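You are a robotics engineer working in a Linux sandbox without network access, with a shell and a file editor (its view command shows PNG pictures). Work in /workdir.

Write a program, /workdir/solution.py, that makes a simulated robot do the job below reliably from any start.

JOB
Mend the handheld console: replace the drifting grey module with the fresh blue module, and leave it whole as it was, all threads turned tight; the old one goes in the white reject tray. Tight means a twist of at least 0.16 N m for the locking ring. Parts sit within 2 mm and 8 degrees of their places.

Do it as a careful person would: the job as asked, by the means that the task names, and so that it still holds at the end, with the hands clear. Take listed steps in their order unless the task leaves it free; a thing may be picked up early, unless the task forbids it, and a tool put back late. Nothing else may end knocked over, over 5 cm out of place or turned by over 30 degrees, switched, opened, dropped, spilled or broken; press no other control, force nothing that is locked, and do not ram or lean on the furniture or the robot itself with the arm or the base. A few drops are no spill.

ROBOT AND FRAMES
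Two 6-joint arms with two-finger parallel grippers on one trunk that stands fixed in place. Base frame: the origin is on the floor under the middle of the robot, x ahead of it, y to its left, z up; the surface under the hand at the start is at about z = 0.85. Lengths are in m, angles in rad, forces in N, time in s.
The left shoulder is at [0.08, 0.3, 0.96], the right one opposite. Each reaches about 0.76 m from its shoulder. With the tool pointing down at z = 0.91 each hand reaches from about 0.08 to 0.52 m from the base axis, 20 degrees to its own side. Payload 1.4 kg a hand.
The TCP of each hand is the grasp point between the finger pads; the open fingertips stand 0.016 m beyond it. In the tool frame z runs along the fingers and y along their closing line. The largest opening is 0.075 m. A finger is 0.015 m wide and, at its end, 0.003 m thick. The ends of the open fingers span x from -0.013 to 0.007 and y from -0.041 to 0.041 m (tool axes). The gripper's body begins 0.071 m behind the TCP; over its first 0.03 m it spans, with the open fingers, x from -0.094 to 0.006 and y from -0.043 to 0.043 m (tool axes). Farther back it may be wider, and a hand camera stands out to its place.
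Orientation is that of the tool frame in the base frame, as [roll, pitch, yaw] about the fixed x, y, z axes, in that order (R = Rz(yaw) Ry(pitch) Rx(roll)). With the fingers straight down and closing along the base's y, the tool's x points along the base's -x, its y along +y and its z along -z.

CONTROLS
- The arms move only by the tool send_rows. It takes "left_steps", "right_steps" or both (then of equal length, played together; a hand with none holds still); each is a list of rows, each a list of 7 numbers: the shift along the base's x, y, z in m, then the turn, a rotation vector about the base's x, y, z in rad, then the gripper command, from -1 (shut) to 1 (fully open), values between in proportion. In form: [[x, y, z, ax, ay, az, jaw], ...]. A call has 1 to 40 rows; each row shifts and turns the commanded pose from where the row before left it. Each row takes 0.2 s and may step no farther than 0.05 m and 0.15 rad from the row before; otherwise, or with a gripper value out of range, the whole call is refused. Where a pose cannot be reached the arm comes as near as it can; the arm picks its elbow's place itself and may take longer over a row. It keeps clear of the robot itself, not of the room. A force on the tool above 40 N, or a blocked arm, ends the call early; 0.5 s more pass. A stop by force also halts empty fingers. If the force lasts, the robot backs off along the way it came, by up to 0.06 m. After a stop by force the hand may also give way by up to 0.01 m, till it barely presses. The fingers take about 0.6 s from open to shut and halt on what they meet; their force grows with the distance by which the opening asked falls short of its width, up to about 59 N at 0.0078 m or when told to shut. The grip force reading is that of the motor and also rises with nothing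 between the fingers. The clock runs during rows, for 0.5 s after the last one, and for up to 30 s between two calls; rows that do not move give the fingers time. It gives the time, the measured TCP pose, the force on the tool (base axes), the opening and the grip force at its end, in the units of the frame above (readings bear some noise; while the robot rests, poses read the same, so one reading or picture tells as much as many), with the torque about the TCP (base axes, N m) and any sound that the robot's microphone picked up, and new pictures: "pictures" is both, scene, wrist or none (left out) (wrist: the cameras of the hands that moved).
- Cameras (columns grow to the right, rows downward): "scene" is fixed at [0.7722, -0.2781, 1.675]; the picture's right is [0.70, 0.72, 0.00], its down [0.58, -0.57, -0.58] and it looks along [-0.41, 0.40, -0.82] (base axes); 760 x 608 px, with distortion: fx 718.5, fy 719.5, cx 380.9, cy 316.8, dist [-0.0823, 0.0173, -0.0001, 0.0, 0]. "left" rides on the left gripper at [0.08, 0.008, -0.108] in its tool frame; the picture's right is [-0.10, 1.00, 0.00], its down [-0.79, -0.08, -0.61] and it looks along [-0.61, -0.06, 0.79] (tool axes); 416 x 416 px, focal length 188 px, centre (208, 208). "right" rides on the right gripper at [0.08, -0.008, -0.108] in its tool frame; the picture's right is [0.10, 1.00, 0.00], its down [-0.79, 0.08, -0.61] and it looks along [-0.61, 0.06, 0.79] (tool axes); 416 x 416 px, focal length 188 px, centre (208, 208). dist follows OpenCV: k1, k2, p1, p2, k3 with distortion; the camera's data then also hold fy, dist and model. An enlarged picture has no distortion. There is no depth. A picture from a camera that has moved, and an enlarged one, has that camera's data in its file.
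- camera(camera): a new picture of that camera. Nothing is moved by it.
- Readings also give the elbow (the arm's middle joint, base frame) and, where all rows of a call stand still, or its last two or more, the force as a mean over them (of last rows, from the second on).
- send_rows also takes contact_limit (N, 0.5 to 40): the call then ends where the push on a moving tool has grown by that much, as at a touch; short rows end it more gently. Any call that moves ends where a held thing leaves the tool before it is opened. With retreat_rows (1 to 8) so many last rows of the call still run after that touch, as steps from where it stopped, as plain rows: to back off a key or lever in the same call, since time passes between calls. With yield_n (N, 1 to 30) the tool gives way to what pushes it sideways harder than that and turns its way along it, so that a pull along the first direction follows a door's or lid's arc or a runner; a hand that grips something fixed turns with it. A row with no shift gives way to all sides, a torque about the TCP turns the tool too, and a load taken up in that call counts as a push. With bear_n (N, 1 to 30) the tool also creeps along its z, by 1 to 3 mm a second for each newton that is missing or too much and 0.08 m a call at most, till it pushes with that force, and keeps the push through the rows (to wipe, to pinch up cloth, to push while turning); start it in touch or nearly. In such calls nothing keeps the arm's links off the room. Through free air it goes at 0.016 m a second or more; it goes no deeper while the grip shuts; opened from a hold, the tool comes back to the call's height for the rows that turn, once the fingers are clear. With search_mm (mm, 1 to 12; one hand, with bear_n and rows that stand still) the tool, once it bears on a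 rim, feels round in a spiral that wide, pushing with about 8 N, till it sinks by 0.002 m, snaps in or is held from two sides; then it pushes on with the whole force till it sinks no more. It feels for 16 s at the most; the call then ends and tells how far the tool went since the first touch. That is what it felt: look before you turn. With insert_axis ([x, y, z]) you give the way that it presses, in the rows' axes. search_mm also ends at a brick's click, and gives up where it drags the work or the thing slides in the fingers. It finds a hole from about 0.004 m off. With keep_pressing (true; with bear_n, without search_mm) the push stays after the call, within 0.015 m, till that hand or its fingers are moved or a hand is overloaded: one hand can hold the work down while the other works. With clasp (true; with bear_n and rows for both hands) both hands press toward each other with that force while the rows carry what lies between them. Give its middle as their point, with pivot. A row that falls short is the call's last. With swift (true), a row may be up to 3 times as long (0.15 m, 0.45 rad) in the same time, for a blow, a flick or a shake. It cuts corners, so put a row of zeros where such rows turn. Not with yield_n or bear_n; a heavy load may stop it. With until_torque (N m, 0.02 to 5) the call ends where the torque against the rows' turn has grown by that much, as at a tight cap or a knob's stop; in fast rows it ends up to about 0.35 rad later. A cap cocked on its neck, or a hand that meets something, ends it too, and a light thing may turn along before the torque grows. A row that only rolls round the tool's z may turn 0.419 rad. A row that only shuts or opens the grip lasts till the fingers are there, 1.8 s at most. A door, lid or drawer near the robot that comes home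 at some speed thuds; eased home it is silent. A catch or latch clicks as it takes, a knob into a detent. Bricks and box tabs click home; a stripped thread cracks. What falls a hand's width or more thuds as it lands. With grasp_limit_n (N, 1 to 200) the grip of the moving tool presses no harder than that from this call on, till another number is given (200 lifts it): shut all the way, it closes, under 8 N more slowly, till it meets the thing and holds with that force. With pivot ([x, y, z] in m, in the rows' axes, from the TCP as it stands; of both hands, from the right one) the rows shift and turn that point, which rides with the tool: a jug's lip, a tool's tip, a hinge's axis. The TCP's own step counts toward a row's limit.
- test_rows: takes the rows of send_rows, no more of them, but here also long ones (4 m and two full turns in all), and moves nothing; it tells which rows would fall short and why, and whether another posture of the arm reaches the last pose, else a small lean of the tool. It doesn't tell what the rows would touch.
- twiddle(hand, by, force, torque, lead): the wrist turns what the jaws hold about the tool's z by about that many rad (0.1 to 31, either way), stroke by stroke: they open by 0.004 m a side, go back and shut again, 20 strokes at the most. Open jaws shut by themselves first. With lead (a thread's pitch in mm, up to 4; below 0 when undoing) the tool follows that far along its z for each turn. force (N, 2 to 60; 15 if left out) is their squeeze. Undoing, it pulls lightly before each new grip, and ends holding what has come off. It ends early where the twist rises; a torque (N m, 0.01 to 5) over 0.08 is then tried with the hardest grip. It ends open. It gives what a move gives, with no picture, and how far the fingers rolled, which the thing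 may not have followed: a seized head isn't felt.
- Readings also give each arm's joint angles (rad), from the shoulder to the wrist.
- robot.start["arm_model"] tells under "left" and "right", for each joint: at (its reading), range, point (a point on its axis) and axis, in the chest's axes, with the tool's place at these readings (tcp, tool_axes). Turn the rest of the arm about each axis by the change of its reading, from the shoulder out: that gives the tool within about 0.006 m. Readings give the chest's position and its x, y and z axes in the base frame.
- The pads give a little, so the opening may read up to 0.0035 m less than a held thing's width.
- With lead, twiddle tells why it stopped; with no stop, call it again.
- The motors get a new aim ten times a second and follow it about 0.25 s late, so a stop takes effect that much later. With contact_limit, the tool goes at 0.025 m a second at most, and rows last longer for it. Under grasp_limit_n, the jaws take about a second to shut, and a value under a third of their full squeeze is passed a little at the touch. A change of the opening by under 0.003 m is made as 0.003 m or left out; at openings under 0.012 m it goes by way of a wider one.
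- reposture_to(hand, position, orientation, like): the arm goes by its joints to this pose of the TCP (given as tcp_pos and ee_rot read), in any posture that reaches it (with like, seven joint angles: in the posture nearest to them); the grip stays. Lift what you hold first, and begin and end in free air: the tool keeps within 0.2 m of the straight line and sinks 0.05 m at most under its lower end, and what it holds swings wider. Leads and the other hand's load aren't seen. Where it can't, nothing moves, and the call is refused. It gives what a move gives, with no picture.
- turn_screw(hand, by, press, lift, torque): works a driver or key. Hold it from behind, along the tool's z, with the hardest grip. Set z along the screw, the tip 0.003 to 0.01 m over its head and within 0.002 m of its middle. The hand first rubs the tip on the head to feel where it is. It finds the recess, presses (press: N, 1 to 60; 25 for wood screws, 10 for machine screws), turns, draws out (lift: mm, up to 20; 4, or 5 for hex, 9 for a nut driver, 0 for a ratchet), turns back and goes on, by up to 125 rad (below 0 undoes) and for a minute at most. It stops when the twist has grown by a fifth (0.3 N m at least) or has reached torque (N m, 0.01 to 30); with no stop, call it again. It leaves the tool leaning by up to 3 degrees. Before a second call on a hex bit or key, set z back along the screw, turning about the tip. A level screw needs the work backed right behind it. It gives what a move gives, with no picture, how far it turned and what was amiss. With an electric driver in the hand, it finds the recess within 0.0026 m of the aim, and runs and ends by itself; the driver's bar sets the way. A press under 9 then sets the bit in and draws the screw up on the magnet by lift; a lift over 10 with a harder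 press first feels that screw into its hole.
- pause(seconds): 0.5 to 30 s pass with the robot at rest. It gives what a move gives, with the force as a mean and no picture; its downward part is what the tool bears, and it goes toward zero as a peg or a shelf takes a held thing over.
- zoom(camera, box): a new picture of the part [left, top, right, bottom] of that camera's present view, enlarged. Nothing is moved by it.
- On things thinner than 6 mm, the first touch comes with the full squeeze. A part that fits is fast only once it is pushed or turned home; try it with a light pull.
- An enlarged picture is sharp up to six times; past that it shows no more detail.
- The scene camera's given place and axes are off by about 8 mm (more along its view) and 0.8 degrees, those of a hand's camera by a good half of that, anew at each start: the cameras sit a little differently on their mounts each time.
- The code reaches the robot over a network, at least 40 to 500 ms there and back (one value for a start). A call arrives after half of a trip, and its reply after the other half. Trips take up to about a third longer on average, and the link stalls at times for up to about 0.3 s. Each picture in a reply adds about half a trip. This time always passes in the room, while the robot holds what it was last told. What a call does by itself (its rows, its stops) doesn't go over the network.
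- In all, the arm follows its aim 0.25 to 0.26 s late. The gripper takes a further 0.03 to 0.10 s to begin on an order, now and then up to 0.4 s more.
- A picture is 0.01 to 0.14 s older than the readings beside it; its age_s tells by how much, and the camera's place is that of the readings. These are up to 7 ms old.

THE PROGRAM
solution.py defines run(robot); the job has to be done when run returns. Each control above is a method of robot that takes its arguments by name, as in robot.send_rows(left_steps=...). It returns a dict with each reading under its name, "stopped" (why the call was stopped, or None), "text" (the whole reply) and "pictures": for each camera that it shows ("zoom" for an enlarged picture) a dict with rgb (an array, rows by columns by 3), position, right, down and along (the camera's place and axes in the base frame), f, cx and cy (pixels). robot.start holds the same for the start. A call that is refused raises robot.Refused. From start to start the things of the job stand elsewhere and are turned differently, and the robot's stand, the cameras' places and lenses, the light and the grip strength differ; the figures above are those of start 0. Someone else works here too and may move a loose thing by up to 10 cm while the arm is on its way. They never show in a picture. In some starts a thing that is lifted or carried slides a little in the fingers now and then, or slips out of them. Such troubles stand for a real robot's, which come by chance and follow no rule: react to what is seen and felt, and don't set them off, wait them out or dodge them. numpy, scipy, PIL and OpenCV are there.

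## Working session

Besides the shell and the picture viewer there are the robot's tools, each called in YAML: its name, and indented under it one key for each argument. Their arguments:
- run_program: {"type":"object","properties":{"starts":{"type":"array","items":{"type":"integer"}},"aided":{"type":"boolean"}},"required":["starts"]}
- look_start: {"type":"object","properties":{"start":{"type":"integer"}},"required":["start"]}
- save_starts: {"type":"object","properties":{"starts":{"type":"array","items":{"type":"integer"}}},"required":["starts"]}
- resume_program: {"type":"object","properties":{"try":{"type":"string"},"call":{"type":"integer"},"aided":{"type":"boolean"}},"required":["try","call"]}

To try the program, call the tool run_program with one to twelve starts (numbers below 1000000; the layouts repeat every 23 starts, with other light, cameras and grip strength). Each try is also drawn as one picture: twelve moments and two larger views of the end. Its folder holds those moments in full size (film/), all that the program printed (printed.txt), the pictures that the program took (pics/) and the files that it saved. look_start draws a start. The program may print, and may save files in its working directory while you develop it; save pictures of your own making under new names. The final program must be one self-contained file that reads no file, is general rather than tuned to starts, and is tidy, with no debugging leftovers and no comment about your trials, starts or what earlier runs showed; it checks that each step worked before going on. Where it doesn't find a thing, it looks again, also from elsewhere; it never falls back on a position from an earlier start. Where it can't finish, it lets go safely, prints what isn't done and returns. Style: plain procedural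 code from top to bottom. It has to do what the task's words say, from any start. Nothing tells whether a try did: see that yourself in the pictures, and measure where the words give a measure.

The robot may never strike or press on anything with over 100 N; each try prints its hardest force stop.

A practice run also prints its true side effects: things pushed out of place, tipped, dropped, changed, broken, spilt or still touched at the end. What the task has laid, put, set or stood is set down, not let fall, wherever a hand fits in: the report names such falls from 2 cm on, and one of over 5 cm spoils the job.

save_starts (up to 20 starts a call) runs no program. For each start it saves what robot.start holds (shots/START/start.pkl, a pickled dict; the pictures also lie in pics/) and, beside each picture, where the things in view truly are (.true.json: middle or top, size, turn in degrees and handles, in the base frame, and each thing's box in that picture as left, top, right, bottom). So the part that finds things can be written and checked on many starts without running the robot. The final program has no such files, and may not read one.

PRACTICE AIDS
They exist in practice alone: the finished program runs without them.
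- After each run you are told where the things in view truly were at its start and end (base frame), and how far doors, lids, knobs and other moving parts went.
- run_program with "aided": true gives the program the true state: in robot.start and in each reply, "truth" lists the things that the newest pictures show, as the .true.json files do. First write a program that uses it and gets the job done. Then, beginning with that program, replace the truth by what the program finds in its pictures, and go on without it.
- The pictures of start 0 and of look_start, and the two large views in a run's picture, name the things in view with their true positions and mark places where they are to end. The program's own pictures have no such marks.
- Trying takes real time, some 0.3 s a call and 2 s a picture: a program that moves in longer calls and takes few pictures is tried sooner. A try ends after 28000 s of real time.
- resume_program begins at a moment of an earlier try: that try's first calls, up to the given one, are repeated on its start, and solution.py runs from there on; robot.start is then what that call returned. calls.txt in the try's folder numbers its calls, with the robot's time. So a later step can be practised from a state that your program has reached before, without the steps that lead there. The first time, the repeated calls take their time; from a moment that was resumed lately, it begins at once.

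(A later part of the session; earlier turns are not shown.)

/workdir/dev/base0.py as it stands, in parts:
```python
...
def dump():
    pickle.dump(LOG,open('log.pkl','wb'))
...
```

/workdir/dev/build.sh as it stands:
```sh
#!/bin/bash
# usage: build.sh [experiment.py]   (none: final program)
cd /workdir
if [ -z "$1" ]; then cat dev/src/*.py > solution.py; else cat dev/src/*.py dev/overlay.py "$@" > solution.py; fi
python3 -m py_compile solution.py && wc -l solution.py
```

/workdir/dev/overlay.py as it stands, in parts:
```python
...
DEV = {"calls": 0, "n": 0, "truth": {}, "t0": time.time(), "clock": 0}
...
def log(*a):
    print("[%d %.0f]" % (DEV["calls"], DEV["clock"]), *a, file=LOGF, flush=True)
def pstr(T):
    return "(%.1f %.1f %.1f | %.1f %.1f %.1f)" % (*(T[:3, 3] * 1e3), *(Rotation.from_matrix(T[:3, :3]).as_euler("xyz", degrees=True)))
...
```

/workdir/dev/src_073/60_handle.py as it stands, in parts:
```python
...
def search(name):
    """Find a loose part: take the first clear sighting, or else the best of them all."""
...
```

View /workdir/runs/074_start20/film.png

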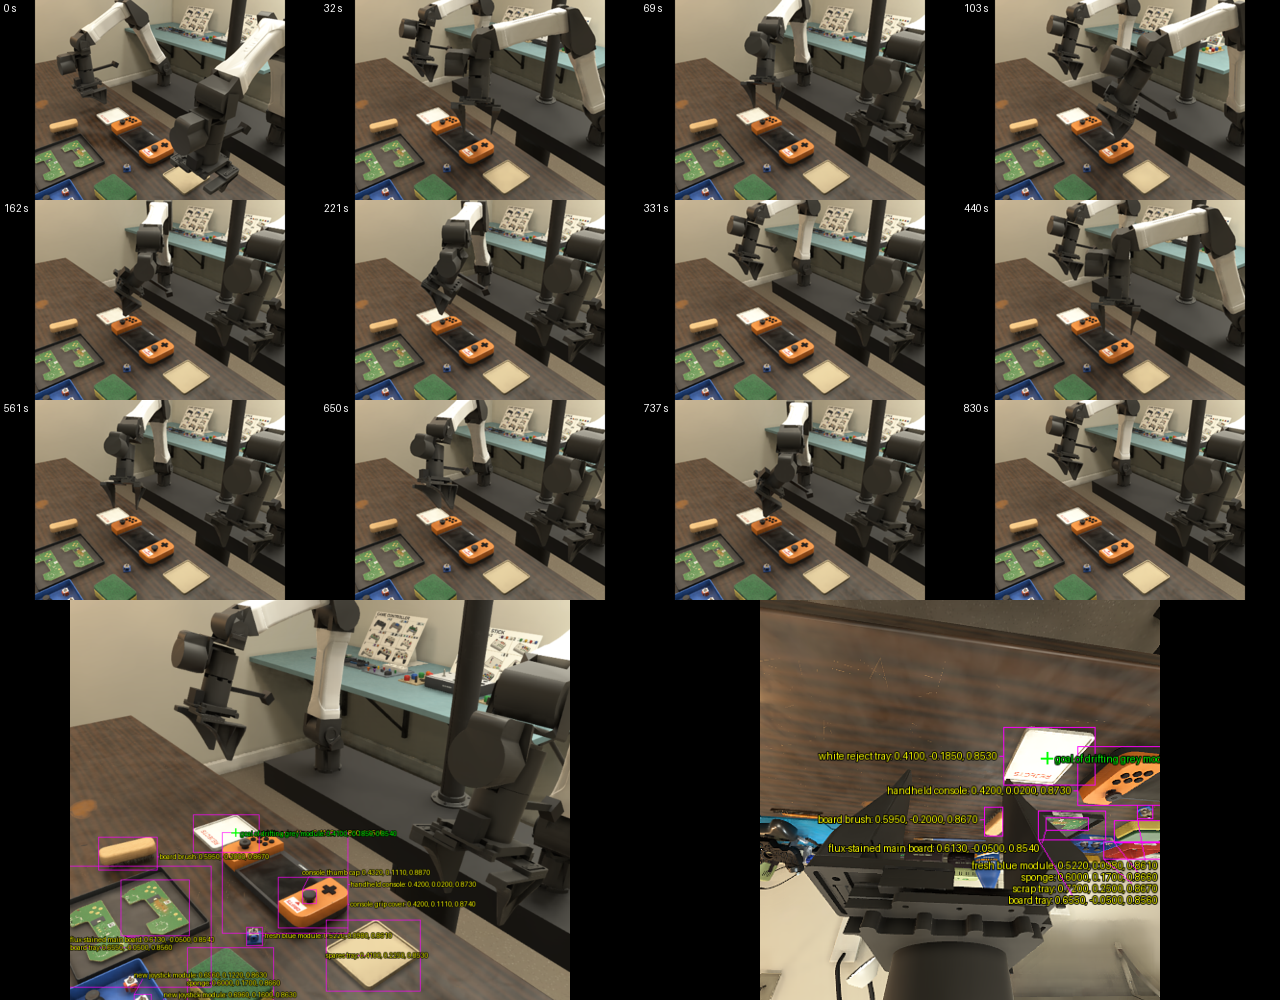

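```bash
cd /workdir; ls runs/074_start20 runs/074_start20/pics | head -60; head -50 runs/074_start20/calls.txt | cut -c1-200; cat dev/overlay.py
```

```text
runs/074_start20:
calls.txt
film
film.png
pics
printed.txt
solution.py

runs/074_start20/pics:
000_left.json
000_left.png
000_right.json
000_right.png
000_scene.json
000_scene.png
004_scene.json
004_scene.png
006_left.json
006_left.png
009_zoom.json
009_zoom.png
012_zoom.json
012_zoom.png
015_zoom.json
015_zoom.png
018_zoom.json
018_zoom.png
021_zoom.json
021_zoom.png
024_zoom.json
024_zoom.png
028_zoom.json
028_zoom.png
031_zoom.json
031_zoom.png
034_zoom.json
034_zoom.png
037_zoom.json
037_zoom.png
040_zoom.json
040_zoom.png
043_zoom.json
043_zoom.png
048_scene.json
048_scene.png
050_left.json
050_left.png
053_zoom.json
053_zoom.png
056_zoom.json
056_zoom.png
058_zoom.json
058_zoom.png
061_zoom.json
061_zoom.png
064_zoom.json
064_zoom.png
066_zoom.json
066_zoom.png
070_zoom.json
1 3.5 s send_rows
2 7.1 s send_rows
3 7.7 s camera
4 12.1 s send_rows
5 12.7 s camera
6 15.6 s send_rows
7 16.1 s zoom
8 20.8 s send_rows
9 21.4 s zoom
10 26.3 s send_rows
11 26.8 s zoom
12 31.6 s send_rows
13 32.2 s zoom
14 36.8 s send_rows
15 37.4 s zoom
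16 42.3 s send_rows
17 42.8 s zoom
18 48.5 s send_rows
19 52.5 s send_rows
20 53.0 s zoom
21 57.8 s send_rows
22 58.3 s zoom
23 63.7 s send_rows
24 64.3 s zoom
25 69.3 s send_rows
26 69.9 s zoom
27 75.2 s send_rows
28 75.7 s zoom
29 81.0 s send_rows
30 81.6 s zoom
31 84.7 s send_rows
32 86.1 s send_rows
33 90.0 s send_rows
34 90.5 s camera
35 94.8 s send_rows
36 95.4 s camera
37 98.1 s send_rows
38 98.6 s zoom
39 103.3 s send_rows
40 103.8 s zoom
41 108.6 s send_rows
42 109.2 s zoom
43 114.1 s send_rows
44 114.8 s zoom
45 119.6 s send_rows
46 120.1 s zoom
47 124.8 s send_rows
48 125.3 s zoom
49 130.7 s send_rows
50 134.6 s send_rows
# ======== development overlay ========
import pickle, os, time, sys
np.set_printoptions(precision=4, suppress=True, linewidth=200)
DEV = {"calls": 0, "n": 0, "truth": {}, "t0": time.time(), "clock": 0}
LOGF = open("log.txt", "w"); CALLF = open("forces.txt", "w")
def log(*a):
    print("[%d %.0f]" % (DEV["calls"], DEV["clock"]), *a, file=LOGF, flush=True)
def pstr(T):
    return "(%.1f %.1f %.1f | %.1f %.1f %.1f)" % (*(T[:3, 3] * 1e3), *(Rotation.from_matrix(T[:3, :3]).as_euler("xyz", degrees=True)))
def gstr(g): return "(%.1f %.1f %.1f | %.1f %.1f %.1f)" % (*(g[:3] * 1e3), *(g[3:] / DEG))
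def truth_str(*keys):
    return "; ".join("%s %s y%s t%s%s" % (n, [round(v*1e3) for v in t["centre"]], t["yaw"], t["tilt"], "" if c == DEV["calls"] else "(old)") for n, (c, t) in DEV["truth"].items() if any(k in n for k in keys))
class Spy:
    def __init__(self, robot): self.robot, self.start, self.Refused = robot, robot.start, robot.Refused
    def __getattr__(self, name):
        def call(**kw):
            DEV["calls"] += 1
            r = getattr(self.robot, name)(**kw)
            DEV["last"] = r; DEV["clock"] = r.get("clock", DEV["clock"])
            for t in r.get("truth", []) if r.get("pictures") else []:
                if "centre" in t and "tilt" in t: DEV["truth"][t["name"]] = (DEV["calls"], t)
            if name == "send_rows":
                print(DEV["calls"], "%.1f" % r["clock"], list(kw)[0][0], len(list(kw.values())[0]), *["%s F%s T%s w%.1f g%.0f" % (s[0], r[s + "_ft_force"], r[s + "_ft_torque"], 1e3 * r[s + "_gripper_width"], r[s + "_finger_force"]) for s in ("left", "right")], file=CALLF, flush=True)
                extra = " | ".join(l for l in r["text"].split("\n") if not l.startswith(("clock", "left_", "right_", "chest", "left joints", "right joints", "stops so far")))
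                if extra or r["stopped"]: log("   >>", r["stopped"], extra[:300])
            return r
        return call
def draw(pic, T, shape, others=()):
    im = np.ascontiguousarray(np.clip(pic["smooth"][:, :, ::-1], 0, 255).astype(np.uint8))
    e = find_edges(pic, T, shape, others, 2.0)
    if len(e):
        for a, row in zip(project(pic, apply(T, edge_points(shape, e))), e):
            ok = row[8] > 0.3 and abs((row[4:6] - a) @ row[6:8]) < 1.5
            cv2.circle(im, tuple(np.round(a * 16 - 8).astype(int).tolist()), 12, (0, 255, 0) if ok else (255, 0, 255), -1, cv2.LINE_AA, 4)
    return im
def shape_name(shape):
    for k, v in list(SHAPES.items()) + [(k, v) for k, v in globals().items() if isinstance(v, list) and k.isupper()]:
        if v is shape: return k.replace(" ", "")
    return "shape%d" % len(shape)
def note_fit(kind, pic, shape, T, q, others, guess):
    DEV["n"] += 1; os.makedirs("fits", exist_ok=True); nm = shape_name(shape)
    im = draw(pic, T, shape, others); cv2.putText(im, "%d c%d %s %.2f" % (DEV["n"], DEV["calls"], nm, q), (4, 16), 0, 0.55, (0, 255, 255), 1, cv2.LINE_AA)
    cv2.imwrite("fits/%03d.jpg" % DEV["n"], im, [1, 88])
    pickle.dump(dict(pic={k: (pic[k].astype(np.float16) if k == "smooth" else pic[k]) for k in ("smooth", "pose", "f", "centre")}, shape=nm, T=T, q=q, others=others, guess=guess), open("fits/%03d.pkl" % DEV["n"], "wb")) if DEV.get("keep") else 0
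    log("  %s#%d %s q=%.2f %s d%s" % (kind, DEV["n"], nm, q, pstr(T), gstr(gap(guess, T))))
_fit, _recognise = fit, recognise
def fit(pictures, shape, guess, spread, others=(), *a, **k):
    out = _fit(pictures, shape, guess, spread, others, *a, **k)
    if not DEV.get("inner"): note_fit("fit", pictures, shape, out[0], out[1], others, guess)
    return out
def recognise(picture, shape, guesses, spread, others=(), *a, **k):
    DEV["inner"] = True
    out = _recognise(picture, shape, guesses, spread, others, *a, **k)
    DEV["inner"] = False
    note_fit("rec", picture, shape, out[0], out[1], others, guesses[0])
    return out
def traced(name, show=lambda *a, **k: ""):
    inner = globals()[name]
    def outer(*a, **k):
        try:
            out = inner(*a, **k)
        except Trouble as t:
            if not getattr(t, "logged", False): log("!! TROUBLE in", name, ":", t, "|", truth_all()); t.logged = True; DEV["troubles"].append("%s@%d" % (t, DEV["calls"]))
            raise
        except Exception as t:
            import traceback
            if not getattr(t, "logged", False): log("!! BUG", traceback.format_exc()); t.logged = True; DEV["troubles"].append("BUG %r@%d" % (t, DEV["calls"]))
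            raise
        log(name, show(out, *a, **k))
        return out
    globals()[name] = outer
DEV["troubles"] = []
def truth_all(): return truth_str("cap", "cover", "ring", "module", "console")
def armstr(arm): return "%s pads %s w %.1f F %.1f" % (arm["name"][0], (pads(arm) * 1e3).round(1), arm["width"] * 1e3, arm["push"])
def heldstr(arm): return armstr(arm) + (" part " + pstr(carried(arm)) if arm["holds"] else "")
traced("move", lambda o, arm, *p, **k: armstr(arm) + " err " + gstr(gap(p[-1], tool(arm))))
traced("travel", lambda o, arm, p, *a, **k: armstr(arm) + " err " + gstr(gap(p, tool(arm))))
traced("calibrate", lambda o, arm, *a: "%s %s offs %s mount %s" % (arm["name"], pstr(o), arm["offsets"].round(3), gstr(gap(arm["rated mount"], arm["mount"]))))
traced("look_at_console", lambda o, arm: pstr(places["console"]) + " " + truth_str("console"))
traced("hold_console", lambda o, *a: armstr(arms["right"]))
traced("locate", lambda o, arm, name, *a: "%s %s %s | %s" % (name, True, pstr(places[name]) if name in places else "", truth_str(name.split()[-1])))
traced("note_place", lambda o, name, p: "%s %s | %s" % (name, pstr(p), truth_str(name.split()[-1])))
traced("see_in_hand", lambda o, arm: "%s %s hold %s | %s" % (o, heldstr(arm), pstr(frame(apply(inv(arm["load"]), PAD), inv(arm["load"])[:3, :3] @ np.diag([-1, 1, -1]))), truth_str(arm["holds"].split()[-1])))
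traced("take_hold", lambda o, arm, *a: armstr(arm))
traced("bare_spots", lambda o, *a: "%d %s" % (len(o), pstr(o[0])))
traced("set_down", lambda o, arm, p: pstr(p))
traced("pull", lambda o, arm, *a: "%s %s" % (o, armstr(arm)))
traced("new_grip", lambda o, arm, *a: armstr(arm))
traced("swing", lambda o, arm, f, a, *b: "%.0f twist %.2f F %.1f" % (a / DEG, arm["twist"], arm["push"]))
traced("slide_in", lambda o, arm: "h %.1f rel %s" % (height_over_seat(arm) * 1e3, pstr(inv(seat(arm["holds"])) @ carried(arm))))
traced("feel_for_stick", lambda o, arm: "h %.1f rel %s" % (height_over_seat(arm) * 1e3, pstr(inv(seat(arm["holds"])) @ carried(arm))))
traced("push_home", lambda o, arm: "%s h %.1f" % (o, height_over_seat(arm) * 1e3))
for _n in ("find_tray", "follow_console", "search", "move_over", "fetch", "unscrew", "find_console", "let_go", "recover", "rest"):
    traced(_n, lambda o, *a, **k: "%s %s" % ([x if isinstance(x, str) else x["name"] for x in a if isinstance(x, (str, dict))], o))
traced("carry", lambda o, arm, p: heldstr(arm) + " err " + gstr(gap(p, carried(arm))))
traced("grips_in", lambda o, p: None if o is None else pstr(o))
traced("in_reject_tray", lambda o: "%s %s %s" % (o, pstr(places["tray"]), truth_str("reject", "grey")))
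traced("hints", lambda o, p, n, l: "%s %s" % (n, np.round(o[:6, :2], 3).tolist()))
def keeping(name):
    inner = globals()[name]
    def outer(*a):
        pic = inner(*a); os.makedirs("wide", exist_ok=True)
        pickle.dump(dict(pic={k: (pic[k].astype(np.float16) if k == "smooth" else pic[k]) for k in ("smooth", "pose", "f", "centre")}, places=places, arm={k: v for k, v in a[0].items() if k != "robot"} if a else None,
                         truth=DEV["last"].get("truth")), open("wide/%03d.pkl" % DEV["calls"], "wb"))
        cv2.imwrite("wide/%03d.jpg" % DEV["calls"], np.clip(pic["smooth"][:, :, ::-1], 0, 255).astype(np.uint8), [1, 90])
        log(name)
        return pic
    globals()[name] = outer
keeping("wide_view"); keeping("overview")
STATE = ("places", "spots", "seated", "lost", "fallen")
def checkpoint(name):
    pickle.dump(dict(arms={n: {k: v for k, v in a.items() if k != "robot"} for n, a in arms.items()}, calls=DEV["calls"], world={k: globals()[k] for k in STATE}), open("cp_%s.pkl" % name, "wb"))
def restore(robot, run, name):
    d = pickle.load(open("/workdir/runs/%s/cp_%s.pkl" % (run, name), "rb"))
    for a in d["arms"].values(): a["robot"] = robot
    arms.update(d["arms"])
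    for k, v in d["world"].items(): globals()[k].clear(); globals()[k].update(v)
    DEV["calls"] = d["calls"]
def save_pic(name, pic):
    pickle.dump({k: pic[k] for k in ("smooth", "pose", "f", "centre")}, open(name + ".pkl", "wb"))
RESUME, STOP = None, 99
_persist, _run = persist, run
def persist(step, *a):
    if not any(s[1] is step for s in ALL_STEPS): return _persist(step, *a)
    n = next(i for i, s in enumerate(ALL_STEPS) if s[1:] == (step, *a) and i >= DEV.get("step", 0))
    if n >= STOP: raise SystemExit
    DEV["step"] = n; checkpoint("%d" % n); log("==== STEP", n, ALL_STEPS[n][0], "|", truth_all())
    def guarded(*b):
        try: return step(*b)
        except Trouble as t:
            if not getattr(t, "logged", False): log("!! TROUBLE in step:", t, "|", truth_all()); t.logged = True; DEV["troubles"].append("%s@%d" % (t, DEV["calls"]))
            raise
        except Exception as t:
            import traceback
            if not getattr(t, "logged", False): log("!! BUG", traceback.format_exc()); t.logged = True; DEV["troubles"].append("BUG %r@%d" % (t, DEV["calls"]))
            raise
    return _persist(guarded, *a)
ALL_STEPS = list(STEPS)
def run(robot):
    spy = Spy(robot)
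    try:
        if RESUME:
            restore(spy, *RESUME)
            for _, *step in ALL_STEPS[int(RESUME[1]):]: persist(*step)
            for arm in arms.values(): persist(withdraw, arm)
        else:
            _run(spy)
    except SystemExit: pass
    except Exception:
        import traceback; tb = traceback.format_exc(); log(tb); print(tb[-900:])
    log("END", truth_all())
    print("clock %.0f calls %d cpu %.0f" % (DEV["clock"], DEV["calls"], time.process_time()), DEV["troubles"])
```

```bash
cd /workdir; cat > dev/c1.py <<'E'

DEV["keep"] = True
TRIES = 2
STOP = 1
_solve = solve_calibration
def solve_calibration(arm, views, guess):
    out = _solve(arm, views, guess)
    log("   solve", arm["name"], len(views), pstr(out[0]), "miss %.2f" % (out[1] * 1e3), arm["offsets"].round(3))
    pickle.dump(dict(arm={k: v for k, v in arm.items() if k != "robot"}, views=views, guess=guess), open("cal_%s.pkl" % arm["name"], "wb"))
    return out
E
dev/build.sh dev/c1.py; grep -h "^\[.*calibrate" runs/07[023]_start*/log.txt | cut -c1-170 | head -40
```

```text
1818 solution.py
[17 39] calibrate left (483.3 163.0 864.0 | 0.0 0.0 -0.3) offs [ 0.    -0.006  0.012 -0.007  0.021 -0.005] mount (4.5 -2.5 -8.8 | -0.2 0.6 0.0)
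[30 76] calibrate right (480.5 -24.0 864.0 | 0.0 0.0 0.1) offs [ 0.    -0.     0.015 -0.005  0.02  -0.023] mount (1.4 -1.9 7.3 | 0.0 0.1 0.0)
[17 37] calibrate left (489.6 171.7 864.0 | 0.0 0.0 0.7) offs [ 0.    -0.008  0.015 -0.032  0.059 -0.036] mount (-0.8 1.8 0.6 | -0.2 0.4 -0.0)
[30 70] calibrate right (485.1 -21.7 864.0 | 0.0 0.0 0.4) offs [ 0.    -0.005  0.011 -0.013  0.016  0.011] mount (0.7 2.1 -5.6 | 0.0 0.2 -0.0)
[17 34] calibrate left (426.6 111.5 864.0 | 0.0 0.0 -0.1) offs [-0.    -0.002  0.01   0.019 -0.005 -0.077] mount (3.3 -1.6 -6.9 | 0.0 0.2 0.1)
[30 68] calibrate right (433.2 -70.7 864.0 | 0.0 0.0 -0.5) offs [-0.     0.     0.005 -0.001  0.026  0.061] mount (1.4 1.2 -8.5 | 0.1 0.2 0.0)
[17 36] calibrate left (478.8 113.5 864.0 | 0.0 0.0 -0.1) offs [-0.     0.002  0.007  0.018  0.016 -0.05 ] mount (1.6 2.1 -3.1 | 0.0 0.0 -0.0)
[30 68] calibrate right (485.9 -66.7 864.0 | 0.0 0.0 -0.1) offs [-0.    -0.005  0.011 -0.024 -0.01   0.042] mount (4.8 1.8 -9.2 | -0.2 -0.1 -0.0)
[17 33] calibrate left (494.1 110.1 864.0 | 0.0 0.0 -1.0) offs [-0.    -0.001 -0.    -0.044 -0.003 -0.043] mount (2.8 -4.9 -2.4 | 0.2 0.2 0.1)
[30 66] calibrate right (481.2 -73.7 864.0 | 0.0 0.0 -0.5) offs [-0.     0.001  0.004  0.007  0.013 -0.05 ] mount (7.5 1.7 -12.6 | -0.1 0.1 -0.1)
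[17 39] calibrate left (437.7 158.9 864.0 | 0.0 0.0 -0.1) offs [ 0.    -0.006  0.006 -0.028 -0.012 -0.015] mount (1.2 0.9 0.4 | 0.1 0.1 -0.0)
[30 74] calibrate right (428.8 -25.7 864.0 | 0.0 0.0 -0.8) offs [ 0.    -0.001  0.015  0.011  0.031 -0.053] mount (-0.2 -2.1 -1.1 | 0.4 0.4 0.0)
[17 33] calibrate left (472.0 208.5 864.0 | 0.0 0.0 -0.3) offs [ 0.    -0.007  0.016  0.032 -0.01  -0.024] mount (2.1 -4.5 -1.6 | 0.2 0.3 0.1)
[30 64] calibrate right (460.5 22.6 864.0 | 0.0 0.0 -0.3) offs [-0.     0.01   0.012  0.094  0.036 -0.022] mount (5.8 3.0 -4.6 | 0.1 0.1 -0.1)
[17 40] calibrate left (429.5 112.6 864.0 | 0.0 0.0 0.1) offs [0.    0.001 0.007 0.012 0.025 0.038] mount (-3.5 -1.5 2.5 | -0.2 0.2 -0.0)
[30 76] calibrate right (432.7 -70.1 864.0 | 0.0 0.0 -0.6) offs [ 0.    -0.002  0.01  -0.009 -0.002 -0.033] mount (-2.1 -0.5 1.1 | -0.2 0.5 -0.0)
[17 34] calibrate left (483.7 108.6 864.0 | 0.0 0.0 -0.6) offs [-0.    -0.001  0.01  -0.012 -0.005 -0.015] mount (-0.1 -2.7 4.8 | 0.2 0.3 0.1)
[30 67] calibrate right (482.5 -66.1 864.0 | 0.0 0.0 0.2) offs [ 0.     0.003  0.003 -0.005 -0.014  0.008] mount (1.2 8.1 -8.5 | 0.5 0.3 -0.1)
[17 35] calibrate left (485.9 106.9 864.0 | 0.0 0.0 -0.3) offs [-0.    -0.002  0.007 -0.017 -0.001  0.068] mount (-0.1 -1.4 -6.5 | 0.1 0.2 -0.0)
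[30 70] calibrate right (478.5 -82.7 864.0 | 0.0 0.0 -1.1) offs [-0.     0.01   0.001  0.04   0.075 -0.013] mount (-1.2 -0.3 -2.9 | 0.3 0.2 -0.0)
[17 36] calibrate left (419.9 211.3 864.0 | 0.0 0.0 0.4) offs [0.    0.001 0.006 0.052 0.012 0.033] mount (-1.2 4.5 -2.5 | -0.0 0.3 -0.1)
[30 66] calibrate right (422.7 30.6 864.0 | 0.0 0.0 0.3) offs [-0.     0.     0.016  0.026 -0.013 -0.042] mount (-0.5 0.7 0.0 | -0.1 -0.2 -0.0)
[17 34] calibrate left (421.5 61.1 864.0 | 0.0 0.0 -0.5) offs [-0.     0.01   0.002  0.05   0.009 -0.026] mount (0.8 -1.1 3.2 | -0.1 0.3 0.0)
[30 67] calibrate right (422.9 -123.5 864.0 | 0.0 0.0 -0.1) offs [ 0.    -0.004  0.015  0.031  0.014 -0.026] mount (-2.7 -0.5 2.7 | 0.2 0.3 -0.0)
[17 35] calibrate left (474.0 164.2 864.0 | 0.0 0.0 0.4) offs [ 0.    -0.003  0.009  0.036  0.028  0.014] mount (-1.4 -0.7 1.0 | -0.2 0.1 0.0)
[30 67] calibrate right (470.5 -29.1 864.0 | 0.0 0.0 -0.5) offs [0.    0.001 0.016 0.055 0.056 0.009] mount (-8.1 2.7 5.1 | -0.1 0.2 -0.0)
[18 39] calibrate left (493.3 64.2 864.0 | 0.0 0.0 -0.3) offs [-0.    -0.001  0.006 -0.045  0.024 -0.003] mount (-4.5 -3.3 -2.1 | -0.1 0.4 0.1)
[31 70] calibrate right (480.8 -121.5 864.0 | 0.0 0.0 0.1) offs [ 0.     0.004  0.006  0.006  0.003 -0.05 ] mount (-3.8 2.2 -2.8 | 0.2 0.9 -0.1)
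[17 38] calibrate left (487.3 161.4 864.0 | 0.0 0.0 -0.3) offs [ 0.    -0.007  0.012 -0.028  0.002 -0.024] mount (-2.9 -1.5 3.5 | -0.1 0.1 0.0)
[30 74] calibrate right (495.3 -21.7 864.0 | 0.0 0.0 0.1) offs [ 0.     0.012 -0.009 -0.046  0.008 -0.012] mount (-6.2 5.8 -2.3 | -0.2 -0.0 -0.1)
[17 36] calibrate left (428.2 110.4 864.0 | 0.0 0.0 -0.2) offs [ 0.    -0.009  0.018 -0.001 -0.009 -0.039] mount (-2.2 -0.1 2.3 | -0.3 -0.2 0.0)
[30 70] calibrate right (420.0 -66.9 864.0 | 0.0 0.0 -0.3) offs [ 0.     0.004  0.01   0.041 -0.018 -0.007] mount (0.4 3.8 -1.4 | -0.2 -0.1 -0.1)
[18 40] calibrate left (421.2 57.2 864.0 | 0.0 0.0 -0.8) offs [-0.     0.003  0.012  0.034 -0.005  0.009] mount (3.4 0.5 -5.9 | 0.1 0.3 -0.0)
[31 74] calibrate right (433.9 -121.3 864.0 | 0.0 0.0 -0.3) offs [-0.    -0.001  0.009 -0.01   0.018  0.043] mount (-5.9 6.3 3.3 | -0.1 0.3 -0.1)
[17 35] calibrate left (437.4 109.5 864.0 | 0.0 0.0 -0.3) offs [ 0.    -0.008  0.011 -0.03  -0.003 -0.01 ] mount (-8.4 0.7 4.0 | -0.3 0.1 -0.0)
[30 67] calibrate right (427.6 -64.3 864.0 | 0.0 0.0 0.5) offs [ 0.    -0.005  0.014 -0.004 -0.028  0.003] mount (3.1 -0.5 -5.5 | 0.1 0.2 0.0)
[17 36] calibrate left (492.8 119.5 864.0 | 0.0 0.0 0.1) offs [-0.    -0.003  0.005 -0.032  0.059  0.029] mount (7.4 1.7 -1.0 | 0.2 0.2 -0.0)
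[30 70] calibrate right (486.1 -76.0 864.0 | 0.0 0.0 -0.6) offs [-0.    -0.007  0.013 -0.018  0.034 -0.003] mount (0.4 3.7 -3.7 | -0.0 0.4 -0.1)
[17 33] calibrate left (481.5 163.0 864.0 | 0.0 0.0 0.3) offs [ 0.    -0.004  0.008  0.004  0.017  0.014] mount (2.8 -2.7 -2.9 | 0.0 0.6 0.0)
[30 63] calibrate right (481.8 -23.4 864.0 | 0.0 0.0 0.0) offs [ 0.     0.003  0.009 -0.002  0.022 -0.013] mount (-4.5 3.1 -3.1 | -0.1 0.1 -0.1)
```

run_program:
  starts: [20]
  aided: true

```text
start 20: the program ran to its end; ended at 173 s after 64 calls; force stops 0; side effects: none; picture: runs/075_start20/film.png
truly, at the start (base frame, m): fresh blue module middle [0.522, 0.098, 0.861], turned -120.0 degrees; console grip cover middle [0.42, 0.111, 0.874], turned -90.0 degrees; console thumb cap middle [0.432, 0.111, 0.887], turned -90.0 degrees; white reject tray top [0.41, -0.185, 0.854], turned -90.0 degrees; spares tray middle [0.41, 0.225, 0.853], turned -90.0 degrees; white reject tray middle [0.41, -0.185, 0.853], turned -90.0 degrees; board brush middle [0.595, -0.2, 0.867], turned -10.0 degrees; rubber stamp middle [0.615, 0.335, 0.889], turned -90.0 degrees; sponge middle [0.6, 0.17, 0.866]; repair ticket middle [0.587, 0.45, 0.85], turned -90.0 degrees; handheld console middle [0.42, 0.02, 0.873], turned -90.0 degrees; flux-stained main board middle [0.613, -0.05, 0.854], turned -90.0 degrees; scrap tray middle [0.72, 0.25, 0.867], turned -90.0 degrees; new joystick module middle [0.696, 0.16, 0.863], turned -90.0 degrees; new joystick module middle [0.696, 0.122, 0.863], turned -90.0 degrees; board tray middle [0.655, -0.05, 0.856], turned -90.0 degrees
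truly, at the end (base frame, m): fresh blue module middle [0.522, 0.098, 0.861], turned -120.0 degrees; console grip cover middle [0.42, 0.111, 0.874], turned -90.0 degrees; console thumb cap middle [0.432, 0.111, 0.887], turned -90.0 degrees; white reject tray top [0.41, -0.185, 0.854], turned -90.0 degrees; spares tray middle [0.41, 0.225, 0.853], turned -90.0 degrees; white reject tray middle [0.41, -0.185, 0.853], turned -90.0 degrees; board brush middle [0.595, -0.2, 0.867], turned -10.0 degrees; sponge middle [0.6, 0.17, 0.866]; handheld console middle [0.42, 0.02, 0.873], turned -90.0 degrees; flux-stained main board middle [0.613, -0.05, 0.854], turned -90.0 degrees; worn joystick module middle [0.723, 0.272, 0.863], turned -90.0 degrees; scrap tray middle [0.72, 0.25, 0.867], turned -90.0 degrees; new joystick module middle [0.696, 0.16, 0.863], turned -90.0 degrees; worn joystick module middle [0.723, 0.233, 0.863], turned -50.0 degrees; board tray middle [0.655, -0.05, 0.856], turned -90.0 degrees; new joystick module middle [0.696, 0.122, 0.863], turned -90.0 degrees
Stopped because the two hands do not agree on where the console is. Not done: find the console; take off the thumb cap; take off the grip cover; take off the locking ring; take off the grey module; put the grey module in the reject tray; put on the blue module; put on the locking ring; tighten the locking ring; put on the grip cover; put on the thumb cap; see that the grey module is still in the reject tray
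clock 173 calls 64 cpu 38 ['the two hands do not agree on where the console is@30', 'the two hands do not agree on where the console is@61']
```

```bash
cd /workdir; grep -E "calibrate|solve|rec#|TROUBLE|grips_in" runs/075_start20/log.txt | cut -c1-190; cat /tmp/m.py
```

```text
[3 7] grips_in (446.8 101.8 864.0 | 0.0 0.0 0.2)
[5 12] grips_in (427.8 130.8 864.0 | 0.0 0.0 -2.8)
[7 16]   rec#1 LEFT_GRIP q=0.95 (422.2 123.3 862.5 | 2.7 4.0 -1.5) d(-5.5 -7.4 -1.5 | 2.8 3.9 1.3)
[7 16]    solve left 1 (445.8 109.0 864.0 | 0.0 0.0 -0.4) miss 0.04 [-0.     0.003  0.001 -0.082 -0.004  0.023]
[9 21]   rec#2 LEFT_GRIP q=0.91 (448.8 112.0 863.5 | -0.9 0.0 -0.8) d(3.1 3.0 -0.5 | -0.9 0.0 -0.4)
[9 21]    solve left 2 (452.4 109.9 864.0 | 0.0 0.0 -0.1) miss 0.26 [ 0.     0.003  0.    -0.083  0.007  0.029]
[11 26]   rec#3 LEFT_GRIP q=0.93 (451.9 108.9 864.9 | 0.3 -0.1 0.3) d(-0.5 -0.9 0.9 | 0.3 -0.1 0.3)
[11 26]    solve left 3 (449.8 109.9 864.0 | 0.0 0.0 -0.1) miss 0.55 [-0.    -0.007  0.008 -0.081  0.004  0.028]
[13 32]   rec#4 LEFT_GRIP q=0.94 (450.7 108.1 864.6 | -0.0 -0.5 -0.6) d(0.9 -1.8 0.6 | -0.0 -0.5 -0.5)
[13 32]    solve left 4 (450.7 107.4 864.0 | 0.0 0.0 -0.8) miss 0.68 [-0.    -0.003  0.002 -0.078 -0.004  0.02 ]
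[15 37]   rec#5 LEFT_GRIP q=0.97 (450.4 107.1 863.5 | -0.1 0.1 -0.9) d(-0.3 -0.4 -0.5 | -0.1 0.1 -0.2)
[15 37]    solve left 5 (450.7 106.9 864.0 | 0.0 0.0 -1.0) miss 0.67 [-0.    -0.002  0.001 -0.078 -0.005  0.017]
[17 42]   rec#6 LEFT_GRIP q=0.97 (450.7 106.4 864.6 | -0.1 0.3 -0.9) d(0.1 -0.5 0.6 | -0.1 0.3 0.0)
[17 42]    solve left 6 (451.5 106.5 864.0 | 0.0 0.0 -0.7) miss 0.74 [ 0.     0.001 -0.003 -0.076 -0.005  0.021]
[17 42] calibrate left (451.5 106.5 864.0 | 0.0 0.0 -0.7) offs [ 0.     0.001 -0.003 -0.076 -0.005  0.021] mount (-4.1 -2.0 6.2 | -0.1 0.1 0.0)
[20 53]   rec#7 RIGHT_GRIP q=1.00 (433.7 -62.6 867.3 | 0.8 -3.6 1.2) d(-15.5 12.9 3.3 | 0.8 -3.6 2.0)
[20 53]    solve right 1 (415.0 -68.4 864.0 | 0.0 0.0 1.6) miss 0.01 [-0.     0.003  0.003  0.053 -0.02  -0.002]
[22 58]   rec#8 RIGHT_GRIP q=0.97 (413.6 -66.1 863.1 | -0.6 0.9 1.3) d(-1.4 2.3 -0.9 | -0.6 0.9 -0.4)
[22 58]    solve right 2 (417.8 -68.0 864.0 | 0.0 0.0 -0.8) miss 0.06 [ 0.     0.002  0.003  0.056 -0.012  0.039]
[24 64]   rec#9 RIGHT_GRIP q=0.91 (419.7 -68.1 863.3 | 0.1 0.2 -1.0) d(1.9 -0.2 -0.7 | 0.1 0.2 -0.2)
[24 64]    solve right 3 (419.9 -65.6 864.0 | 0.0 0.0 -0.7) miss 0.19 [-0.     0.009  0.006  0.045 -0.013  0.036]
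[26 70]   rec#10 RIGHT_GRIP q=0.97 (421.0 -66.9 864.2 | 0.7 -0.0 -0.8) d(1.0 -1.3 0.2 | 0.7 -0.0 -0.2)
[26 70]    solve right 4 (420.8 -66.7 864.0 | 0.0 0.0 -0.6) miss 0.67 [ 0.     0.005  0.011  0.043 -0.01   0.033]
[28 75]   rec#11 RIGHT_GRIP q=1.00 (420.8 -67.0 864.0 | 0.0 0.2 -0.6) d(-0.0 -0.3 -0.0 | 0.0 0.2 0.0)
[28 75]    solve right 5 (420.8 -66.7 864.0 | 0.0 0.0 -0.4) miss 0.73 [-0.     0.003  0.012  0.043 -0.01   0.03 ]
[30 81]   rec#12 RIGHT_GRIP q=0.90 (420.8 -66.8 864.4 | -0.2 0.1 -0.4) d(0.0 -0.0 0.4 | -0.2 0.1 0.0)
[30 81]    solve right 6 (421.0 -66.4 864.0 | 0.0 0.0 -0.5) miss 0.75 [-0.     0.004  0.011  0.042 -0.011  0.031]
[30 81] calibrate right (421.0 -66.4 864.0 | 0.0 0.0 -0.5) offs [-0.     0.004  0.011  0.042 -0.011  0.031] mount (-4.8 1.8 -2.0 | -0.0 0.4 -0.0)
[30 81] !! TROUBLE in step: the two hands do not agree on where the console is | fresh blue module [522, 98, 861] y-120.0 t0; console grip cover [420, 111, 874] y-90.0 t0; console thumb cap 
[34 90] grips_in (446.7 101.8 864.0 | 0.0 0.0 0.2)
[36 95] grips_in (427.6 131.0 864.0 | 0.0 0.0 -2.7)
[38 99]   rec#13 LEFT_GRIP q=0.97 (422.7 123.3 862.3 | 2.5 4.0 -1.5) d(-4.9 -7.7 -1.7 | 2.7 3.9 1.1)
[38 99]    solve left 1 (445.8 109.8 864.0 | 0.0 0.0 -0.5) miss 0.04 [-0.     0.003  0.001 -0.08  -0.002  0.021]
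[40 104]   rec#14 LEFT_GRIP q=0.92 (449.5 114.2 863.2 | -0.7 0.1 -0.7) d(3.6 4.4 -0.8 | -0.7 0.1 -0.2)
[40 104]    solve left 2 (453.6 110.0 864.0 | 0.0 0.0 -0.4) miss 0.30 [ 0.     0.003  0.    -0.081  0.006  0.024]
[42 109]   rec#15 LEFT_GRIP q=0.93 (452.6 108.6 865.0 | 0.5 -0.0 -0.1) d(-1.0 -1.3 1.0 | 0.5 -0.0 0.2)
[42 109]    solve left 3 (450.3 110.0 864.0 | 0.0 0.0 -0.5) miss 0.72 [-0.    -0.012  0.009 -0.076  0.001  0.023]
[44 115]   rec#16 LEFT_GRIP q=0.95 (450.5 109.4 865.1 | 0.1 -0.3 -1.0) d(0.2 -0.5 1.1 | 0.1 -0.3 -0.5)
[44 115]    solve left 4 (451.4 107.1 864.0 | 0.0 0.0 -1.2) miss 0.59 [-0.    -0.005  0.004 -0.078 -0.006  0.013]
[46 120]   rec#17 LEFT_GRIP q=0.98 (451.5 106.0 863.8 | -0.1 -0.2 -1.3) d(0.1 -1.1 -0.2 | -0.1 -0.2 -0.1)
[46 120]    solve left 5 (451.6 106.8 864.0 | 0.0 0.0 -1.0) miss 0.69 [ 0.    -0.002  0.004 -0.08  -0.006  0.017]
[48 126]   rec#18 LEFT_GRIP q=0.98 (451.5 105.5 864.3 | -0.1 0.3 -1.1) d(-0.1 -1.3 0.3 | -0.1 0.3 -0.1)
[48 126]    solve left 6 (452.1 106.4 864.0 | 0.0 0.0 -0.8) miss 0.82 [ 0.    -0.002 -0.    -0.077 -0.006  0.021]
[48 126] calibrate left (452.1 106.4 864.0 | 0.0 0.0 -0.8) offs [ 0.    -0.002 -0.    -0.077 -0.006  0.021] mount (-5.1 -2.3 6.8 | -0.2 0.1 0.0)
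[51 136]   rec#19 RIGHT_GRIP q=1.00 (433.9 -62.9 867.3 | 0.8 -3.7 1.3) d(-15.7 12.7 3.3 | 0.9 -3.7 2.1)
[51 136]    solve right 1 (414.6 -69.0 864.0 | 0.0 0.0 1.7) miss 0.01 [-0.     0.003  0.003  0.055 -0.02  -0.002]
[53 141]   rec#20 RIGHT_GRIP q=0.97 (413.0 -66.7 863.2 | -0.7 1.0 1.3) d(-1.5 2.3 -0.8 | -0.7 1.0 -0.4)
[53 141]    solve right 2 (417.5 -68.4 864.0 | 0.0 0.0 -0.9) miss 0.12 [ 0.     0.002  0.003  0.057 -0.012  0.042]
[55 147]   rec#21 RIGHT_GRIP q=0.91 (419.9 -69.6 862.8 | 0.2 0.3 -1.4) d(2.4 -1.2 -1.2 | 0.2 0.3 -0.5)
[55 147]    solve right 3 (421.2 -64.6 864.0 | 0.0 0.0 -0.8) miss 0.51 [-0.     0.015 -0.     0.046 -0.015  0.039]
[57 152]   rec#22 RIGHT_GRIP q=0.98 (421.5 -65.0 864.9 | 0.9 0.0 -0.9) d(0.3 -0.4 0.9 | 0.9 0.0 -0.1)
[57 152]    solve right 4 (421.6 -66.3 864.0 | 0.0 0.0 -0.8) miss 0.81 [ 0.     0.011  0.006  0.044 -0.01   0.036]
[59 158]   rec#23 RIGHT_GRIP q=1.00 (421.4 -67.4 863.7 | -0.1 0.4 -0.8) d(-0.2 -1.0 -0.3 | -0.1 0.4 -0.0)
[59 158]    solve right 5 (421.4 -66.2 864.0 | 0.0 0.0 -0.4) miss 1.00 [-0.     0.008  0.006  0.045 -0.011  0.029]
[61 164]   rec#24 RIGHT_GRIP q=0.93 (420.8 -65.4 864.0 | -0.2 0.2 -0.2) d(-0.6 0.8 -0.0 | -0.2 0.2 0.2)
[61 164]    solve right 6 (421.3 -66.1 864.0 | 0.0 0.0 -0.5) miss 0.93 [-0.     0.005  0.007  0.045 -0.011  0.031]
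[61 164] calibrate right (421.3 -66.1 864.0 | 0.0 0.0 -0.5) offs [-0.     0.005  0.007  0.045 -0.011  0.031] mount (-4.5 2.2 -1.4 | -0.0 0.4 -0.0)
[61 164] !! TROUBLE in step: the two hands do not agree on where the console is | fresh blue module [522, 98, 861] y-120.0 t0; console grip cover [420, 111, 874] y-90.0 t0; console thumb cap
import cv2,numpy as np,sys
items=[a.split(':') for a in sys.argv[1:]]
ims=[cv2.resize(cv2.imread(f'/workdir/runs/{r}/fits/{int(i):03d}.jpg'),(400,400)) for r,i in items]
cols=min(4,len(ims))
while len(ims)%cols: ims.append(ims[0]*0)
cv2.imwrite('/tmp/p.png',np.vstack([np.hstack(ims[i:i+cols]) for i in range(0,len(ims),cols)]))
```

```bash
cd /workdir; python3 - <<'E'
import glob,re,numpy as np
rows={}
for f in sorted(glob.glob('/workdir/runs/0[5-7]*_start*/log.txt')):
    t=open(f).read(); s=int(re.search(r'start(\d+)',f).group(1))
    L=re.search(r'calibrate left \(([-\d.]+) ([-\d.]+) .*?offs \[(.*?)\]',t); R=re.search(r'calibrate right \(([-\d.]+) ([-\d.]+) .*?offs \[(.*?)\]',t)
    c=re.search(r'thumb cap \[(\d+), (-?\d+)',t)
    if L and R and c:
        cx,cy=float(c.group(1)),float(c.group(2))
        rows[s]=[s,float(L.group(1))-cx,float(L.group(2))-cy,*map(float,L.group(3).split()),float(R.group(1))-cx,float(R.group(2))-cy+182,*map(float,R.group(3).split())]
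A=np.array(list(rows.values())); np.set_printoptions(precision=3,suppress=True,linewidth=200)
print(len(A))
for nm,o in (('L',1),('R',9)):
    X=np.c_[A[:,o+5:o+8],np.ones(len(A))]
    for k in (0,1):
        b=np.linalg.lstsq(X,A[:,o+k],rcond=None)[0]; print(nm,'xy'[k],b,'std',A[:,o+k].std().round(1),'->',(A[:,o+k]-X@b).std().round(1))
    print(nm,'offs std',A[:,o+2:o+8].std(0),'mean',A[:,o+2:o+8].mean(0),'min',A[:,o+2:o+8].min(0),'max',A[:,o+2:o+8].max(0))
d=np.hypot(A[:,1]-A[:,9],A[:,2]-A[:,10]); i=np.argsort(-d)[:10]; print(np.c_[A[i,0],d[i]])
i=np.argsort(-abs(A[:,6]))[:8]; print(A[i][:,[0,1,2,6,7,8]])
E
```

```text
98
L x [-250.285   40.026    0.871   -0.501] std 8.0 -> 1.2
L y [ -0.249 184.244 -33.908  -1.398] std 3.8 -> 0.7
L offs std [0.    0.004 0.004 0.031 0.021 0.035] mean [ 0.    -0.002  0.008  0.     0.008 -0.01 ] min [ 0.    -0.011 -0.003 -0.076 -0.027 -0.098] max [0.    0.01  0.018 0.052 0.06  0.07 ]
R x [-236.307   72.684    2.745   -1.318] std 7.1 -> 1.3
R y [   3.12  -173.937   36.285    1.671] std 5.0 -> 0.6
R offs std [0.    0.005 0.005 0.032 0.027 0.034] mean [ 0.     0.001  0.009  0.009  0.011 -0.007] min [-0.    -0.008 -0.005 -0.047 -0.056 -0.063] max [-0.     0.016  0.019  0.095  0.075  0.068]
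[[ 20.     31.829]
 [126.     19.5  ]
 [103.     18.911]
 [ 57.     18.822]
 [ 80.     18.515]
 [ 63.     15.747]
 [109.     15.706]
 [ 86.     15.232]
 [132.     15.071]
 [104.     14.822]]
[[ 20.     19.5    -4.5    -0.076  -0.005   0.021]
 [123.    -12.1     0.5     0.052   0.011   0.032]
 [100.    -12.4     0.2     0.049   0.01    0.031]
 [ 77.    -12.1     0.6     0.049   0.013   0.027]
 [124.    -11.5     0.8     0.049   0.011  -0.025]
 [ 54.    -12.3     0.6     0.048   0.011   0.019]
 [101.    -11.4     1.1     0.047   0.01   -0.022]
 [  9.     -9.3     1.1     0.047   0.017  -0.036]]
```

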